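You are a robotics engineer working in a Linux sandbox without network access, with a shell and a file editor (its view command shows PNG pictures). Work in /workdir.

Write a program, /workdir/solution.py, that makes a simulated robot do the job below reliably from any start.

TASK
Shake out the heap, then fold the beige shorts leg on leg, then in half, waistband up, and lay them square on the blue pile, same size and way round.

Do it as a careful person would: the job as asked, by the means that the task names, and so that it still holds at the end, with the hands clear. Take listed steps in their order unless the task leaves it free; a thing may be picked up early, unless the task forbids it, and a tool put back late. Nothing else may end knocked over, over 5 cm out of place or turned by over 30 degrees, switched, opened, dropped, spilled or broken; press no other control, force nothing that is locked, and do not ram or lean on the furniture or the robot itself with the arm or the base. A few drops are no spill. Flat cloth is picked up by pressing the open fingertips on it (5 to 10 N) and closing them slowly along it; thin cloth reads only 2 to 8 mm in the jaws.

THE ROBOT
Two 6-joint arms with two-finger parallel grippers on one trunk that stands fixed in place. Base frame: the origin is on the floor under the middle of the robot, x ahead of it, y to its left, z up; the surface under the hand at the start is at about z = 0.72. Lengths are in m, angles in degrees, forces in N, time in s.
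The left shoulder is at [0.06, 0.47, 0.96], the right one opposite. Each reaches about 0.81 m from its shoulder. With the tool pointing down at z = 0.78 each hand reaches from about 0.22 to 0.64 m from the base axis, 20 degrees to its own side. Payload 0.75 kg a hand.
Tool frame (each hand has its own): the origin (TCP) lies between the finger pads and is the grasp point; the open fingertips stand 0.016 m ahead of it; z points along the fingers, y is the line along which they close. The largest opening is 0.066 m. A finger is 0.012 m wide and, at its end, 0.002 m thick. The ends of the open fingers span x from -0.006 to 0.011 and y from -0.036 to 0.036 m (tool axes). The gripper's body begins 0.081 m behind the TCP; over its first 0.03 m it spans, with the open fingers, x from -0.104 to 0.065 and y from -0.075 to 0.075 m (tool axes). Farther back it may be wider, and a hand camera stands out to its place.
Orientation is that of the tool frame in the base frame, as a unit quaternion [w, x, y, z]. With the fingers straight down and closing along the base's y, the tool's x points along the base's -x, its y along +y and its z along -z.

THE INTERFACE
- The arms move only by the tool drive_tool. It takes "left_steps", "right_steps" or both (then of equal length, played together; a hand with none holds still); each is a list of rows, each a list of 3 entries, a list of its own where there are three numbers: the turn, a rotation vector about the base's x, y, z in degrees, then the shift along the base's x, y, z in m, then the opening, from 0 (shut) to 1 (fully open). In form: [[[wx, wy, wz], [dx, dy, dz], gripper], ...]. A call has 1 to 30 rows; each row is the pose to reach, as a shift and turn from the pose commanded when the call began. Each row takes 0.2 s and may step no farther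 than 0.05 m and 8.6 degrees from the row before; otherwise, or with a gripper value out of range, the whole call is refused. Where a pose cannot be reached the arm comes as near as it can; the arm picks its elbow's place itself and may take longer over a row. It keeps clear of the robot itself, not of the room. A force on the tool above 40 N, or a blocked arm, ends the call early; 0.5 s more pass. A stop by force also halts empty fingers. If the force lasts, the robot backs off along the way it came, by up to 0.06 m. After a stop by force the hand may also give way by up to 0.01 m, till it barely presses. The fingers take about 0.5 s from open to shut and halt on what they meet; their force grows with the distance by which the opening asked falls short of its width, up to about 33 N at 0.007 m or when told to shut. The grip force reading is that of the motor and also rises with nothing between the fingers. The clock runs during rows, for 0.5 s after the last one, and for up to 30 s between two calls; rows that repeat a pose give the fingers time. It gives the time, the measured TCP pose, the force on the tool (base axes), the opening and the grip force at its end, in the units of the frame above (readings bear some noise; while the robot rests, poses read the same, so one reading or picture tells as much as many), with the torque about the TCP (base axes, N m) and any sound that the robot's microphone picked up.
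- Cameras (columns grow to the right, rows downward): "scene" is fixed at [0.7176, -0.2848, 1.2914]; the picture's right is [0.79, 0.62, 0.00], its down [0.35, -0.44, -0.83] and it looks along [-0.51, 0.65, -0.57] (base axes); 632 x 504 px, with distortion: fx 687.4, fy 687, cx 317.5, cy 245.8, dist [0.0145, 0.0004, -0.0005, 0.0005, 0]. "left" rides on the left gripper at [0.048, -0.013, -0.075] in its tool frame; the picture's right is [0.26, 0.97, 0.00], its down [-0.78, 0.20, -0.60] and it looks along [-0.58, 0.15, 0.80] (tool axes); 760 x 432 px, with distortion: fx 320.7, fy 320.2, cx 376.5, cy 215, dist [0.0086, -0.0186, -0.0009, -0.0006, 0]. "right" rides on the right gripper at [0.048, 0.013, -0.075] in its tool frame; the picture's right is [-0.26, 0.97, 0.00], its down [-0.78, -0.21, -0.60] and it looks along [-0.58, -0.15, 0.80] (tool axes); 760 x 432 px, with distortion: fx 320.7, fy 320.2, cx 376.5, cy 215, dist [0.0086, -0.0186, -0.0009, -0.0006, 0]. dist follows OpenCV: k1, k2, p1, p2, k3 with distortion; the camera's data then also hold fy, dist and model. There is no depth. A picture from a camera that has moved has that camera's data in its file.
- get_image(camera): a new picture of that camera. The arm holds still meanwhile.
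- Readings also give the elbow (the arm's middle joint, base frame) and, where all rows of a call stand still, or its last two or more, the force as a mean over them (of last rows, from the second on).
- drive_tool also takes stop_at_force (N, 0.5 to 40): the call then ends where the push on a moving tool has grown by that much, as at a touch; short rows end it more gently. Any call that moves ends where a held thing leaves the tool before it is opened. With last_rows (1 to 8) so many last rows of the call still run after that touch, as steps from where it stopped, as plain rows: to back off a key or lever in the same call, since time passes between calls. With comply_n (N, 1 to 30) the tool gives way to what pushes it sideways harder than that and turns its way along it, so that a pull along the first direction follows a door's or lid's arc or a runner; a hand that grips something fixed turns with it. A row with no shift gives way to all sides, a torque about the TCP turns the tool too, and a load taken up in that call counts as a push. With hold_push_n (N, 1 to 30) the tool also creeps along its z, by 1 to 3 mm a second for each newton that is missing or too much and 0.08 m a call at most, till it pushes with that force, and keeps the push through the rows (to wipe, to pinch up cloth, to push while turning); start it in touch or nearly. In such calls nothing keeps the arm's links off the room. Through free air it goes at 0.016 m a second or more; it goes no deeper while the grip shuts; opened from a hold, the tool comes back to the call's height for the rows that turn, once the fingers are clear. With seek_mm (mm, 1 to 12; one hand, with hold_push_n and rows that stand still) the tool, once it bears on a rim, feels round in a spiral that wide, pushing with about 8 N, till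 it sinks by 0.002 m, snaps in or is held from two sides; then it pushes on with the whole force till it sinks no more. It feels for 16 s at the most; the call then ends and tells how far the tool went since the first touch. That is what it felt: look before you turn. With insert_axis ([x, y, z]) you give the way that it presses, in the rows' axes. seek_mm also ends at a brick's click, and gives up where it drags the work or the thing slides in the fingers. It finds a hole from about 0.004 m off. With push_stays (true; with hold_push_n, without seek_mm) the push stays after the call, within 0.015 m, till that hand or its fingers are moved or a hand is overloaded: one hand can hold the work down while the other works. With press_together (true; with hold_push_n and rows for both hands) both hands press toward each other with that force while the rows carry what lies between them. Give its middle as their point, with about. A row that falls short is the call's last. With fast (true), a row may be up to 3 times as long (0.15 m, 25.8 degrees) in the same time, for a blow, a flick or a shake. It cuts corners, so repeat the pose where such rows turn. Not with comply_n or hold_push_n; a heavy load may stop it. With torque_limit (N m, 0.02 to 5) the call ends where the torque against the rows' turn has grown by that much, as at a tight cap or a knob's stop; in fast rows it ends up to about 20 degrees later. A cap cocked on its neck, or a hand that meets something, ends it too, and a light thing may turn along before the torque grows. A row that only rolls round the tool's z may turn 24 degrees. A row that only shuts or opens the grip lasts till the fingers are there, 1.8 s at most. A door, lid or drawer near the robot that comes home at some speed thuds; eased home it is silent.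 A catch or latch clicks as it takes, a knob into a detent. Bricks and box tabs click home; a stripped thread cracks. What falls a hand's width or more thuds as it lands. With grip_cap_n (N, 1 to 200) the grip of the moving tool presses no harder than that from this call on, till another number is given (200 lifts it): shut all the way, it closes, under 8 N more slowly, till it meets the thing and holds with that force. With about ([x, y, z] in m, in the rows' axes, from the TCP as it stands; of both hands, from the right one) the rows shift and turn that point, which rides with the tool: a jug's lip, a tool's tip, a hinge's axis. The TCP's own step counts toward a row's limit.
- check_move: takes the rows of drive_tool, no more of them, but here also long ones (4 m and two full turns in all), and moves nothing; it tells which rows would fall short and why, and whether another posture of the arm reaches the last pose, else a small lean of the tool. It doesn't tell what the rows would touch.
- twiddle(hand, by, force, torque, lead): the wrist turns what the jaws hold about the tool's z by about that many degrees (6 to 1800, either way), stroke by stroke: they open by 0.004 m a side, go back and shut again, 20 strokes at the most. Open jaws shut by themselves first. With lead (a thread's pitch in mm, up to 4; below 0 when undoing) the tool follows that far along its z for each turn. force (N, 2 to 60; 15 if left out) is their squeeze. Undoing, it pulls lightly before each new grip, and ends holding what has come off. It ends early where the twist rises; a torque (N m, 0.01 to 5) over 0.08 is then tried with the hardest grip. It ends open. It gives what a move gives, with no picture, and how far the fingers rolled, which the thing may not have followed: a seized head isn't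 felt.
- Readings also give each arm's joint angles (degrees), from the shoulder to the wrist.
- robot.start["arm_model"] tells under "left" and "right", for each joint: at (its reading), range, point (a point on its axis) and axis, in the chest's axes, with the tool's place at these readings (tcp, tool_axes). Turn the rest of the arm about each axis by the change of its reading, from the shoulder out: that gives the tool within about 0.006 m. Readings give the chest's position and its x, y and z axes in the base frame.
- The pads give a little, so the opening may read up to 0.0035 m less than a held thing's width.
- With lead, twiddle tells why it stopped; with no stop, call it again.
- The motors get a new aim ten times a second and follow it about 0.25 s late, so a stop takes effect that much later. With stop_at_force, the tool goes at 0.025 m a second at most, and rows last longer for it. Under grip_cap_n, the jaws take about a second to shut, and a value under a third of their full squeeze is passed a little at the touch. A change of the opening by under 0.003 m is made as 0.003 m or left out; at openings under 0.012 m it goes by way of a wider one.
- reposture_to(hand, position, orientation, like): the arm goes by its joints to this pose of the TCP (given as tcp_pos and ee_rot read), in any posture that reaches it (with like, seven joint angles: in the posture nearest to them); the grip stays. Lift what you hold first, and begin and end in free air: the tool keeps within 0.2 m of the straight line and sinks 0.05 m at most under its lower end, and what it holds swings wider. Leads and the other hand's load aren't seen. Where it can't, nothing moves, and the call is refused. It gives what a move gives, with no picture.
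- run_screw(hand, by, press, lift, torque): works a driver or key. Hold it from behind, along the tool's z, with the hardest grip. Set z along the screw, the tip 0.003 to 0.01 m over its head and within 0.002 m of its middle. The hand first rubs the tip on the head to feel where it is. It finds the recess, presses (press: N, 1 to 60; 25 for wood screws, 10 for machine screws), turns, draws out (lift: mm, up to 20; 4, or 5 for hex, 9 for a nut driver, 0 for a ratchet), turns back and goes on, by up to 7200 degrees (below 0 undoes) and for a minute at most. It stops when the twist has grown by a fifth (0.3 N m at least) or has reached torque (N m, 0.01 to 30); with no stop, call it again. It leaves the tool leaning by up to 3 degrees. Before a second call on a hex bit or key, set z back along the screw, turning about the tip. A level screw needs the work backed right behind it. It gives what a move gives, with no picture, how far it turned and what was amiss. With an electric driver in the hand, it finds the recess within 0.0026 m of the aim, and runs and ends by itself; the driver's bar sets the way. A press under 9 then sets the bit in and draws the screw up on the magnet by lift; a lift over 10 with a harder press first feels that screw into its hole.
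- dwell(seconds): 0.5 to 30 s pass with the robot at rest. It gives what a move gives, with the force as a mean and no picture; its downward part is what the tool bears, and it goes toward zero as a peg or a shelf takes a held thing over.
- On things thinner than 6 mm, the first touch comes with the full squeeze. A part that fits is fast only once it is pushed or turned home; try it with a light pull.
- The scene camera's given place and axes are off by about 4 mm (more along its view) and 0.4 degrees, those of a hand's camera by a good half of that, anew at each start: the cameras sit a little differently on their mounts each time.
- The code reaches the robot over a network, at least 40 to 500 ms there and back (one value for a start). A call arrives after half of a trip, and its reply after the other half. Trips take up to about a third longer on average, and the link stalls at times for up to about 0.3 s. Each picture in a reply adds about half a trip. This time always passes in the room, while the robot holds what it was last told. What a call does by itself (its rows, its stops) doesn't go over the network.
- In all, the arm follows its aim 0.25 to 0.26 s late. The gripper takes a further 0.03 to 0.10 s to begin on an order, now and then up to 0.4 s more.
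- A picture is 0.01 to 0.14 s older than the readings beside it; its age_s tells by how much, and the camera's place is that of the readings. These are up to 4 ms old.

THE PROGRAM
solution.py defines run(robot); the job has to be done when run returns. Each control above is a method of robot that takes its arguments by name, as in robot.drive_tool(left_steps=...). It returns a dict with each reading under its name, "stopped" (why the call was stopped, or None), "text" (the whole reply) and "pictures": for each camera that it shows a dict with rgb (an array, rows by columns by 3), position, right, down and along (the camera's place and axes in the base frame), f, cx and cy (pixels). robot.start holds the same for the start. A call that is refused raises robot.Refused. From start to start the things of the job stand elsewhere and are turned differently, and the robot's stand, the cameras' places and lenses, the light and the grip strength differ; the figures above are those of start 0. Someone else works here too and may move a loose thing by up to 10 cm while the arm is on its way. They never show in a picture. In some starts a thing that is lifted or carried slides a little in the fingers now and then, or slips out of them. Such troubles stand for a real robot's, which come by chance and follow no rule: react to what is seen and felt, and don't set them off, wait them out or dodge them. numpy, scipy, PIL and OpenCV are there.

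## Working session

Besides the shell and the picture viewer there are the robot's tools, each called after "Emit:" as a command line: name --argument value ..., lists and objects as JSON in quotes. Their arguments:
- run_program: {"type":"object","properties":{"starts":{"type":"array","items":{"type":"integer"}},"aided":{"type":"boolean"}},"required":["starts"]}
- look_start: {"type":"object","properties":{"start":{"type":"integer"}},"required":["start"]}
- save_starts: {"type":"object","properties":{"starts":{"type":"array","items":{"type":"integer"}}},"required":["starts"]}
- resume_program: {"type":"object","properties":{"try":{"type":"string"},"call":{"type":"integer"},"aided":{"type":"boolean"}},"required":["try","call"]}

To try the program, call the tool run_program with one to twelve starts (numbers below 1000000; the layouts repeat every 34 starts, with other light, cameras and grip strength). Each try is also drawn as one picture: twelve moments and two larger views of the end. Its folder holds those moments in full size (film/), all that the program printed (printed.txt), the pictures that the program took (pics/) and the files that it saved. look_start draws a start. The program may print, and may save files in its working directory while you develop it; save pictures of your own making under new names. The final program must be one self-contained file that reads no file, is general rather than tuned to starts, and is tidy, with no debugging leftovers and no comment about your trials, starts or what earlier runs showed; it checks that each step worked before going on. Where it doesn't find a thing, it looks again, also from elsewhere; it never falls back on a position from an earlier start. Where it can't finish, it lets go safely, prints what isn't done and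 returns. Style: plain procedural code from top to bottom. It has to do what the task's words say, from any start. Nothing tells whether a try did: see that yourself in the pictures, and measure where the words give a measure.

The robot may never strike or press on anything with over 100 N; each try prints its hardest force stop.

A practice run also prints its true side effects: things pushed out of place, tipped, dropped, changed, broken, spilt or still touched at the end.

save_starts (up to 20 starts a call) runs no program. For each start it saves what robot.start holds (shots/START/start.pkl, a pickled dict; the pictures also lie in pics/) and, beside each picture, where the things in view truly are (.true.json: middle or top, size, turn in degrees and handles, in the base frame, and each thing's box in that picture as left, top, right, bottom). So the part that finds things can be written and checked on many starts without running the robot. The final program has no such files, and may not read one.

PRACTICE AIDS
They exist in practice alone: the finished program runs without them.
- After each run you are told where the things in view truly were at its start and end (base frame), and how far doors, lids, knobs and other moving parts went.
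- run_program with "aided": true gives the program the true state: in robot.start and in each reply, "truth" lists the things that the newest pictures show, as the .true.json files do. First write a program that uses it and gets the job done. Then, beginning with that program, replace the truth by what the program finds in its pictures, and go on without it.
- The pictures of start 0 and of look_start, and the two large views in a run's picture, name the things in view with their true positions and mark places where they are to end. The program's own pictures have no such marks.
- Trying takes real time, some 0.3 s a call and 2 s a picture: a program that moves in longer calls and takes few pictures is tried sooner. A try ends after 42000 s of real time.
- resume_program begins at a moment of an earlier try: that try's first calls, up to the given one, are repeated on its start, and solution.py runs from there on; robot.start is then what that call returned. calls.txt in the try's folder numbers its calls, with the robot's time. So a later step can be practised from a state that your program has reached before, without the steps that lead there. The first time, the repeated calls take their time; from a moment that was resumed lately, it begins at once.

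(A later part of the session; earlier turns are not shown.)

View /workdir/tmp/a.png

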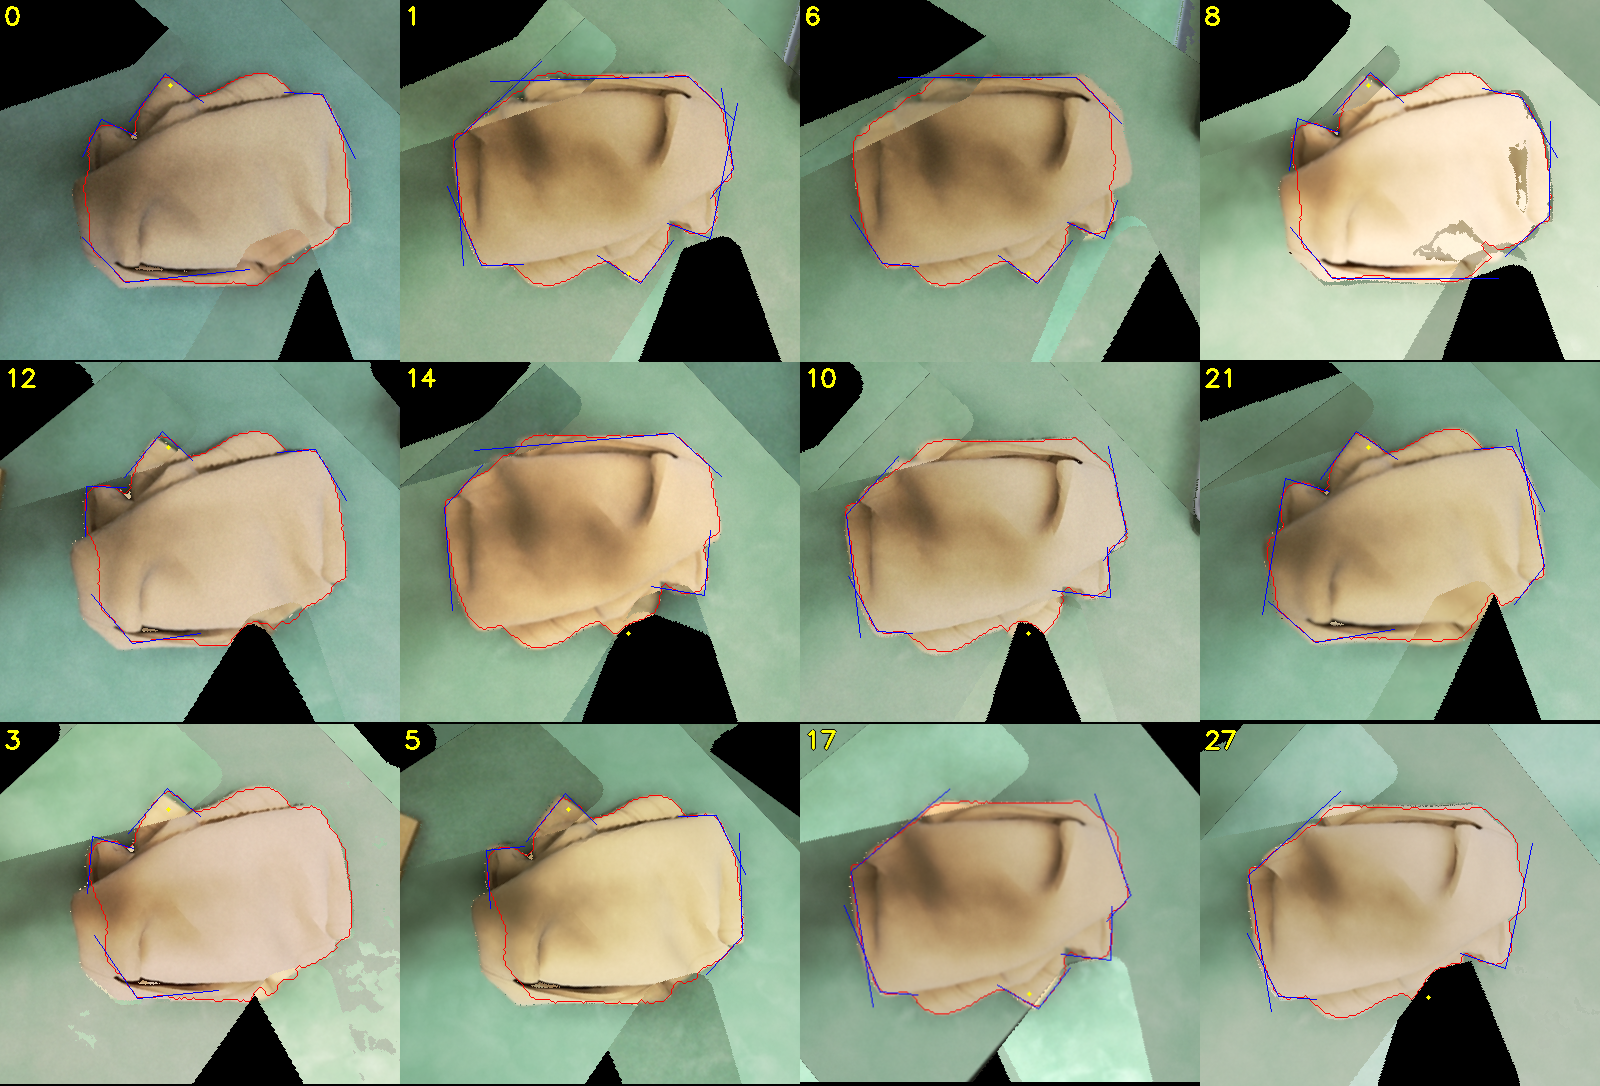

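```bash
cd /workdir; ls dev runs | head -150; cat dev/a_arm.py
```

```text
dev:
a_arm.py
b_see.py
c_find.py
cal.py
devlib.py
e1.py
e2.py
e3.py
e4.py
e5.py
e6.py
e7.py
fitk.py
ids.py
lay.py
lg.sh
lib0.py
lib1.py
lib2.py
mock.py
show.py
t_base.py
t_cal.py
t_heap.py
u.py

runs:
002_start1
004_start0
005_start0
006_start0
006_start1
006_start12
007_start0
007_start1
007_start10
007_start12
007_start14
007_start18
007_start26
007_start27
007_start3
007_start31
007_start4
007_start8
008_start0
008_start1
008_start10
008_start12
008_start14
008_start18
008_start26
008_start27
008_start3
008_start31
008_start4
008_start8
009_start0
009_start1
009_start10
009_start12
009_start14
009_start17
009_start21
009_start27
009_start3
009_start5
009_start6
009_start8
010_start8
011_start27
import cv2
import numpy as np
from scipy.optimize import least_squares
from scipy.spatial.transform import Rotation as Rot

HANDS = ('left', 'right')
SIDE = {'left': 1, 'right': -1}
OTHER = {'left': 'right', 'right': 'left'}
SHOULDER = {h: np.array([0.06, 0.47 * SIDE[h], 0.96]) for h in HANDS}
UPPER_ARM, FOREARM, HAND, ELBOW_OFFSET = 0.3059, 0.30, 0.20, 11.3
DOWN = Rot.from_quat([0, 1, 0, 0])
TABLE = 0.72
BOARD_THICKNESS = 0.008
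UP = np.array([0.0, 0.0, 1.0])
CELL, MAP_ORIGIN, MAP_SHAPE = 0.002, np.array([0.08, -0.7]), (880, 480)
GREEN, TAN, BLUE, GREY_BLUE, HIDDEN = 1, 2, 3, 4, 5

S = {}


# ---------------------------------------------------------------- geometry

def wrap(angle):
    return (angle + 180) % 360 - 180


def heading(v):
    return np.degrees(np.arctan2(v[1], v[0]))


def towards(angle):
    return np.array([np.cos(np.radians(angle)), np.sin(np.radians(angle))])


def unit(v):
    return np.asarray(v, float) / (np.linalg.norm(v, axis=-1, keepdims=True) + 1e-12)


def at(xy, z):
    return np.array([xy[0], xy[1], z], float)


def turn_z(angle):
    return Rot.from_euler('z', angle, degrees=True)


def orient(yaw, lean=0, lean_to=0):
    """Tool pointing down, its -x along yaw, then tipped so that it points towards lean_to."""
    return Rot.from_rotvec(np.radians(lean) * at(towards(lean_to - 90), 0)) * turn_z(yaw) * DOWN


def azimuth(h, p):
    return heading(np.asarray(p)[:2] - SHOULDER[h][:2])


def radial(h, p, lean=0, twist=0):
    """Tool leaning outward in the plane of the arm."""
    return orient(azimuth(h, p) + twist, lean, azimuth(h, p))


def forward(h, q):
    """Tool position and rotation matrix from pan, lift, elbow, roll, pitch and twist."""
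    upper, fore, wrist = Rot.from_euler('ZYZ', [[q[0], q[1] + ELBOW_OFFSET, 0], [q[0], q[1] + q[2], 0], q[3:]],
                                        degrees=True).as_matrix()
    tool = fore @ wrist
    return SHOULDER[h] + upper[:, 2] * UPPER_ARM + fore[:, 2] * FOREARM + tool[:, 2] * HAND, tool


def reachable(h, p, tool, spare=0.0):
    """Whether the arm takes this pose with some room left in every joint."""
    wrist = np.asarray(p) - HAND * tool.apply(UP) - SHOULDER[h]
    out = np.hypot(wrist[0], wrist[1]) + spare
    d = np.hypot(out, wrist[2])
    if not 0.13 < d < 0.592 or out < 0.08:
        return False
    bend = np.pi - np.arccos((UPPER_ARM ** 2 + FOREARM ** 2 - d * d) / (2 * UPPER_ARM * FOREARM))
    lift = np.arctan2(out, wrist[2]) - np.arccos((UPPER_ARM ** 2 + d * d - FOREARM ** 2) / (2 * UPPER_ARM * d))
    fore = Rot.from_euler('ZY', [np.arctan2(wrist[1], wrist[0]), lift + bend])
    roll, pitch, twist = (fore.inv() * tool).as_euler('ZYZ', degrees=True)
    if abs(roll) > 100:
        pitch, twist = -pitch, wrap(twist + 180)
    return np.degrees(lift) - ELBOW_OFFSET < 68 and -100 < pitch < 122 and abs(twist) < 172


def reach_pose(h, p, yaw, least_lean=0):
    """Pose at p with the least outward lean that reaches it; p is drawn in if no lean does."""
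    p = np.array(p, float)
    twist = np.clip(yaw - azimuth(h, p), -168, 168)
    for _ in range(60):
        for lean in range(least_lean, 46 if p[2] < 0.83 else 91, 3):
            if reachable(h, p, radial(h, p, lean, twist), 0.012):
                return p, radial(h, p, lean, twist)
        p[:2] -= 0.005 * towards(azimuth(h, p))
    return p, radial(h, p, 45, twist)


# ---------------------------------------------------------------- moving

def measured(h):
    w, x, y, z = S['reply'][h + '_ee_rot']
    return [np.array(S['reply'][h + '_tcp_pos']), Rot.from_quat([x, y, z, w])]


def between(h, a, b, s):
    """Pose part way from a to b; the tool turns relative to the plane of the arm."""
    ends = [(turn_z(-azimuth(h, e[0])) * e[1] * DOWN.inv()).as_euler('YXZ') for e in (a, b)]
    p = a[0] + (b[0] - a[0]) * s
    tool = turn_z(azimuth(h, p)) * Rot.from_euler('YXZ', ends[0] + (ends[1] - ends[0]) * s) * DOWN
    return [p, tool, a[2] + (b[2] - a[2]) * s]


def row_size(a, b):
    return np.linalg.norm(a[0] - b[0]), np.degrees((a[1] * b[1].inv()).magnitude())


def way(p=None, tool=None, grip=None, step=0.048, rows=1):
    """A waypoint; what is left out stays as it is. step is the longest row, rows their least number."""
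    return [None if p is None else np.array(p, float), tool, grip, step, rows]


def move(ways, hold=0, **options):
    """Drives each hand through its waypoints, all in step. False if the robot stopped early."""
    path = {h: [S[h]] for h in ways}
    for points in zip(*ways.values()):
        goal = {h: [old if new is None else new for old, new in zip(path[h][-1], w)] for h, w in zip(ways, points)}
        n = max(max(w[4], int(np.ceil(row_size(path[h][-1], goal[h])[0] / w[3] - 1e-6))) for h, w in zip(ways, points))
        while True:
            part = {h: [between(h, path[h][-1], goal[h], i / n) for i in range(n + 1)] for h in ways}
            if all(row_size(a, b)[1] < 24 for rows in part.values() for a, b in zip(rows, rows[1:])):
                break
            n += 1
        for h in ways:
            path[h] += part[h][1:]
    sizes = np.array([row_size(a, b) for rows in path.values() for a, b in zip(rows, rows[1:])])
    if (sizes > [0.0495, 8.5]).any():
        options['fast'] = True
    path = {h: rows[1:] + rows[-1:] * hold for h, rows in path.items()}
    while any(path.values()):
        steps = {h + '_steps': [[np.degrees((r[1] * S[h][1].inv()).as_rotvec()).round(4).tolist(),
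                                 (r[0] - S[h][0]).round(6).tolist(), float(np.clip(r[2], 0, 1))]
                                for r in path[h][:30]] for h in ways}
        reply = S['reply'] = S['robot'].drive_tool(**steps, **options)
        if reply['stopped'] or any('reach' in key for key in reply):
            note('STOPPED', reply['stopped'], [key for key in reply if 'reach' in key])  # DEV
            for h in ways:
                S[h] = measured(h) + [S[h][2]]
            return False
        for h in ways:
            S[h], path[h] = path[h][:30][-1], path[h][30:]
    return True
```

```bash
cd /workdir; cat dev/b_see.py dev/c_find.py
```

```text
# ---------------------------------------------------------------- cameras

def finger_mask(h, shape):
    """Pixels of a hand's picture that its own open fingers hide."""
    mask = np.zeros(shape, np.uint8)
    if h in HANDS:
        cv2.fillPoly(mask, [np.array([(0, 135), (280, 113), (280, 150), (135, 432), (0, 432)]),
                            np.array([(473, 195), (488, 167), (700, 275), (760, 290), (760, 432), (524, 432)])], 1)
        mask = cv2.dilate(mask, disc(16))
    return (mask[:, ::-1] if h == 'right' else mask) > 0


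def disc(radius):
    return cv2.getStructuringElement(cv2.MORPH_ELLIPSE, (2 * int(radius) + 1,) * 2)


def colour_kinds(rgb):
    """The colour class of each pixel, with red and blue balanced on the table's green."""
    r, g, b = cv2.split(cv2.GaussianBlur(rgb, (0, 0), 1.0) + 3)
    burnt = (r > 250) & (g > 245)
    green = (r < 0.95 * g) & (b < g) & (r + b < 1.82 * g) & (g > 60)
    if green.sum() > 2000:
        gain = np.clip(np.sqrt(1.08 / np.median(b[green] / r[green])), 0.92, 1.05)
        r, b = r / gain, b * gain
    kind = np.zeros(r.shape, np.uint8)
    kind[(b > 1.06 * r) & (b > 1.02 * g) & (b > 35)] = GREY_BLUE
    kind[(b > 1.3 * r) & (b > 1.2 * g) & (b > 35)] = BLUE
    kind[(r < 0.95 * g) & (b < 0.99 * g) & (r + b < 1.86 * g) & (g > 28)] = GREEN
    kind[(r > 0.96 * g) & (b < 0.93 * r) & (r > 45) | burnt] = TAN
    return kind


def make_view(h, picture):
    """A picture with its colour classes and the joint readings that go with it."""
    view = dict(picture, hand=h, place=np.array(picture['position'], float),
                axes=np.array([picture['right'], picture['down'], picture['along']], float),
                lens=np.array([[picture['f'], 0, picture['cx']], [0, picture['fy'], picture['cy']], [0, 0, 1]]),
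                dist=np.array(picture['dist'], float))
    view['given'] = view['place'], view['axes']
    if h in HANDS:
        sign = -SIDE[h]
        view['joints'] = np.array(S['reply'][h + '_joint angles'])[[0, 1, 3, 4, 5, 6]] * [sign, 1, 1, sign, 1, sign]
    view['kind'] = colour_kinds(np.asarray(picture['rgb'], np.float32))
    view['kind'][finger_mask(h, view['kind'].shape)] = HIDDEN
    view['rim'] = green_rim(view)
    return view


def camera_rays(view, pixels):
    flat = cv2.undistortPoints(np.array(pixels, float).reshape(-1, 1, 2), view['lens'], view['dist']).reshape(-1, 2)
    return unit(np.c_[flat, np.ones(len(flat))])


def project(view, points):
    local = (np.asarray(points) - view['place']) @ view['axes'].T
    depth = np.maximum(local[..., 2], 1e-4)
    x, y = np.clip(local[..., 0] / depth, -9, 9), np.clip(local[..., 1] / depth, -9, 9)
    k1, k2, p1, p2, k3 = view['dist']
    r = np.minimum(x * x + y * y, 2.5)
    gain = 1 + k1 * r + k2 * r ** 2 + k3 * r ** 3
    return np.stack([view['cx'] + view['f'] * (x * gain + 2 * p1 * x * y + p2 * (r + 2 * x * x)),
                     view['cy'] + view['fy'] * (y * gain + p1 * (r + 2 * y * y) + 2 * p2 * x * y)], -1)


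def green_rim(view):
    """Rays to the borders of the table's green, and the normal of the plane each border runs in."""
    green = cv2.morphologyEx(np.uint8(view['kind'] == GREEN), cv2.MORPH_OPEN, disc(1))
    clear = cv2.erode(np.uint8(~np.isin(view['kind'], (HIDDEN, BLUE))), disc(5), borderValue=0)
    here, ahead = [np.zeros((1, 2))], [np.ones((1, 2))]
    for line in cv2.findContours(green, cv2.RETR_LIST, cv2.CHAIN_APPROX_NONE)[0]:
        line = line[:, 0]
        if len(line) > 100:
            after, before = np.roll(line, -8, 0), np.roll(line, 8, 0)
            straight = np.linalg.norm((after + before) / 2 - line, axis=1) < 1.3
            keep = straight & (clear[line[:, 1], line[:, 0]] > 0) & (np.arange(len(line)) % 5 == 0)
            along = unit(after - before)
            border = line + 0.5 * along[:, ::-1] * [-1, 1]
            here.append(border[keep])
            ahead.append((border + along)[keep])
    rays = camera_rays(view, np.vstack(here))
    return rays, unit(np.cross(rays, camera_rays(view, np.vstack(ahead))))


def box_corners(box):
    """Corners of (x, y, length, width, yaw), anticlockwise."""
    half = np.array([[1, 1], [-1, 1], [-1, -1], [1, -1]]) * box[2:4] / 2
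    return box[:2] + half[:, :1] * towards(box[4]) + half[:, 1:] * towards(box[4] + 90)


def landmarks(place, table, board):
    """The edges of table and board that border on green as seen from place: their two ends."""
    edges = []
    for box, top in ((table, TABLE), (board, TABLE + BOARD_THICKNESS)):
        if box is not None:
            corners = box_corners(box)
            for a, b in zip(corners, np.roll(corners, -1, 0)):
                z = TABLE if (place[:2] - a) @ towards(heading(b - a) - 90) > 0 else top
                edges.append([at(a, z), at(b, z)][::1 if box is table else -1])
    return np.array(edges)


def match_edges(view, place, axes, edges, tolerance):
    """For each border ray, the edge it lies on, or -1."""
    rays, normals = view['rim'][0] @ axes, view['rim'][1] @ axes
    a, b = edges[:, 0] - place, edges[:, 1] - place
    planes = unit(np.cross(a, b))
    miss = np.abs(rays @ planes.T)
    miss[(rays @ np.cross(planes, a).T < 0) | (rays @ np.cross(b, planes).T < 0) | (normals @ planes.T < 0.975)] = 9
    return np.where(miss.min(1) < tolerance, miss.argmin(1), -1)


def edge_misses(view, place, axes, edges, match):
    planes = unit(np.cross(edges[:, 0] - place, edges[:, 1] - place))
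    return (view['rim'][0][match >= 0] @ axes * planes[match[match >= 0]]).sum(1)


def true_camera(view, errors):
    """Place and axes of a camera, and how far its tool is off, given joint and mount errors."""
    place, axes = view['given']
    shift, turn = np.zeros(3), np.eye(3)
    if 'joints' in view:
        read, true = forward(view['hand'], view['joints']), forward(view['hand'], view['joints'] + errors[6:])
        shift, turn = true[0] - read[0], true[1] @ read[1].T
        place = true[0] + turn @ (place - read[0])
    axes = cv2.Rodrigues(np.radians(errors[3:6]))[0] @ axes @ turn.T
    return place + errors[:3] @ axes, axes, shift


def calibrate(views, tolerances):
    """Fits the table, the board and each camera's errors so that all views agree on their edges."""
    mount = [0.0025] * 3 + [0.25] * 3
    spread = {'table': [0.05, 0.2, 0.05, 0.2, 1], 'board': [0.02] * 4 + [5], 'scene': [0.004] * 3 + [0.4] * 3,
              'left': mount + [1, 1, 1, 3, 3, 3], 'right': mount + [1, 1, 1, 3, 3, 3]}
    fit = S['fit']
    names = list(fit)
    cuts = np.cumsum([len(fit[name]) for name in names])[:-1]
    scale = np.concatenate([spread[name] for name in names])
    prior = np.concatenate([fit[name] * (name in ('table', 'board')) for name in names])

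    def sights(x):
        guess = dict(zip(names, np.split(x, cuts)))
        for view in views:
            place, axes, shift = true_camera(view, guess[view['hand']])
            yield (view, place, axes, landmarks(place, guess['table'], guess.get('board'))), shift

    def misfit(x, matches, weights, tolerance):
        parts = [(x - prior) / scale]
        for (sight, shift), match, weight in zip(sights(x), matches, weights):
            parts += [weight * np.arcsinh(edge_misses(*sight, match) * 8 / tolerance), shift / 0.012]
        return np.concatenate(parts)

    x = np.concatenate([fit[name] for name in names])
    for tolerance in tolerances:
        matches = [match_edges(*sight, tolerance) for sight, _ in sights(x)]
        weights = [np.sqrt(4 / (12 + np.bincount(m + 1)))[m[m >= 0] + 1] for m in matches]
        x = least_squares(misfit, x, x_scale=scale, max_nfev=4, args=(matches, weights, tolerance)).x
    fit.update(zip(names, np.split(x, cuts)))
    for view in views:
        view['place'], view['axes'], _ = true_camera(view, fit[view['hand']])


def settle(view):
    """Applies the calibration to a new view and trims its turn to the edges that it shows."""
    place, axes, _ = true_camera(view, S['fit'][view['hand']])
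    edges = landmarks(place, S['fit']['table'], None)
    match = match_edges(view, place, axes, edges, 0.015)
    weight = np.sqrt(4 / (30 + np.bincount(match + 1)))[match[match >= 0] + 1]

    def misfit(turn):
        misses = edge_misses(view, place, cv2.Rodrigues(turn)[0] @ axes, edges, match)
        return np.r_[weight * np.arcsinh(misses / 0.003), turn / 0.003]

    view['place'], view['axes'] = place, cv2.Rodrigues(least_squares(misfit, np.zeros(3), x_scale=0.003).x)[0] @ axes
    return view


# ---------------------------------------------------------------- maps of the table top

def to_cell(xy):
    return (np.asarray(xy)[..., :2] - MAP_ORIGIN) / CELL


def to_table(cell):
    return np.asarray(cell) * CELL + MAP_ORIGIN


def cells_of(mask):
    return to_table(np.argwhere(mask)[:, ::-1])


def polygon_mask(corners):
    return cv2.fillPoly(np.zeros(MAP_SHAPE, np.uint8), [np.int32(np.round(to_cell(corners)))], 1) > 0


def box_mask(box, margin=0.0):
    return polygon_mask(box_corners(box + np.array([0, 0, 2, 2, 0]) * margin))


def morph(mask, operation, radius):
    return cv2.morphologyEx(np.uint8(mask), operation, disc(round(radius / CELL))) > 0


def sample(mask, points):
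    cell = np.clip(np.round(to_cell(points)).astype(int), 0, np.array(MAP_SHAPE[::-1]) - 1)
    return mask[cell[..., 1], cell[..., 0]]


def top_view(view, z, layer='kind'):
    """The picture as it falls on the level z, cell by cell."""
    rows, columns = np.mgrid[1.5:MAP_SHAPE[0]:4, 1.5:MAP_SHAPE[1]:4]
    pixels = project(view, np.dstack([to_table(np.dstack([columns, rows])), np.full(rows.shape, z)]))
    pixels = cv2.resize(np.float32(pixels), MAP_SHAPE[::-1])
    return cv2.remap(view[layer], pixels, None, cv2.INTER_NEAREST, borderValue=HIDDEN)


def blobs(mask):
    """The filled connected parts of a mask, largest first."""
    lines = cv2.findContours(np.uint8(mask), cv2.RETR_EXTERNAL, cv2.CHAIN_APPROX_NONE)[0]
    lines = sorted((line for line in lines if cv2.contourArea(line) * CELL ** 2 > 0.004), key=cv2.contourArea)
    return [cv2.drawContours(np.zeros(MAP_SHAPE, np.uint8), [line], 0, 1, -1) > 0 for line in lines[::-1]]


def outline(mask):
    lines = cv2.findContours(np.uint8(mask), cv2.RETR_EXTERNAL, cv2.CHAIN_APPROX_NONE)[0]
    return to_table(max(lines, key=len)[::-1, 0])


def fit_box(mask):
    centre, size, yaw = cv2.minAreaRect(np.float32(outline(mask)))
    return np.array([*centre, *size, yaw])


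def guess_table(views):
    """A first box around the green that the views show."""
    kinds = np.array([top_view(view, TABLE) for view in views])
    found = blobs((kinds == GREEN).sum(0) > 0.4 * (kinds != HIDDEN).sum(0))
    if not found:
        return None
    green = cells_of(found[0])
    near, far = np.percentile(green[:, 0], [10, 90]) @ np.array([[9, -1], [-1, 9]]) / 8
    rays = [(view['place'], view['rim'][0] @ view['axes']) for view in views]
    ys = np.concatenate([place[1] + (TABLE - place[2]) * (ray[:, 1] / ray[:, 2])[ray[:, 2] < -0.4] for place, ray in rays])
    right, left = np.percentile(ys, [2.5, 99])
    return np.array([(near + far) / 2, (left + right) / 2, far - near, left - right, 0])


def pile_blob(kinds):
    """The blue pile in a stack of top views."""
    blue = np.isin(kinds, (BLUE, GREY_BLUE)).sum(0) > 2 * np.isin(kinds, (GREEN, TAN)).sum(0)
    deep = (kinds == BLUE).sum(0) / np.maximum((kinds != HIDDEN).sum(0), 1)
    found = [blob for blob in blobs(morph(blue & box_mask(S['fit']['table']), cv2.MORPH_OPEN, 0.008))
             if deep[blob].sum() * CELL ** 2 > 0.015]
    return max(found, key=lambda blob: deep[blob].mean()) if found else None


def guess_board(views):
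    """A first box around the board under the blue pile."""
    kinds = np.array([top_view(view, TABLE + BOARD_THICKNESS) for view in views])
    pile = pile_blob(kinds)
    if pile is None:
        return None
    covered = (kinds == GREEN).sum(0) < 0.3 * (kinds != HIDDEN).sum(0)
    return fit_box(morph(covered & box_mask(fit_box(pile), 0.04), cv2.MORPH_OPEN, 0.05) | pile)


def find_cloth(views):
    """Where the beige cloth covers the table, and where bare table was seen."""
    kinds = np.array([top_view(view, TABLE + 0.006) for view in views])
    bare = morph((kinds == GREEN).any(0), cv2.MORPH_OPEN, 0.004)
    tan = (kinds == TAN).any(0) & ~bare & box_mask(S['fit']['table'], -0.006) & ~box_mask(S['fit']['board'], 0.008)
    found = blobs(morph(morph(tan, cv2.MORPH_CLOSE, 0.002), cv2.MORPH_OPEN, 0.002))
    warmth = np.zeros(MAP_SHAPE)
    for view, kind in zip(views, kinds):
        rgb = top_view(view, TABLE + 0.006, 'rgb') + 3.0
        warmth += (kind == TAN) * (1 - rgb[..., 2] / rgb[..., 0])
    warmth /= np.maximum((kinds == TAN).sum(0), 1)
    found = [blob for blob in found if cells_of(blob)[:, 1].min() < S['fit']['board'][1]]
    return max(found, key=lambda blob: (warmth[blob] ** 2).sum()) if found else None, bare


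def find_corners(cloth, bare):
    """The corners of the cloth's outline that stand against bare table."""
    line = outline(cloth)
    length = np.r_[0, np.cumsum(np.linalg.norm(np.diff(line[::2], axis=0), axis=1))]
    line = np.stack([np.interp(np.arange(0, length[-1], CELL), length, axis) for axis in line[::2].T], 1)
    back, ahead = unit(np.roll(line, 7, 0) - line), unit(np.roll(line, -7, 0) - line)
    opening = (heading(back.T) - heading(ahead.T)) % 360
    near_bare = morph(bare, cv2.MORPH_DILATE, 0.008)
    corners = []
    for i in np.flatnonzero(opening < 140):
        if np.roll(opening, 8 - i)[:17].argmin() != 8:
            continue
        arms = [line[(i + way_round * np.arange(3, 17)) % len(line)] for way_round in (1, -1)]
        edges = [unit(arm[7:].mean(0) - arm[:7].mean(0)) for arm in arms]
        angle = (heading(edges[1]) - heading(edges[0])) % 360
        if not 40 < angle < 135 or sample(near_bare, np.vstack(arms)).mean() < 0.8:
            continue
        reach = np.linalg.solve(np.array([edges[0], -edges[1]]).T, arms[1].mean(0) - arms[0].mean(0))
        point = arms[0].mean(0) + reach[0] * edges[0]
        runs = []
        for way_round, edge in zip((1, -1), edges):
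            rest = line[(i + way_round * np.arange(4, 120)) % len(line)] - point
            astray = np.abs(rest @ towards(heading(edge) + 90)) > 0.002 + 0.1 * np.abs(rest @ edge)
            runs.append(CELL * (4 + np.r_[astray, True].argmax()))
        ring = point + 0.045 * towards(np.arange(0, 360, 5)).T
        corners.append({'point': point, 'edges': edges, 'angle': angle, 'runs': runs,
                        'blunt': np.linalg.norm(line - point, axis=1).min(), 'crowd': sample(cloth, ring).mean()})
    return corners
```

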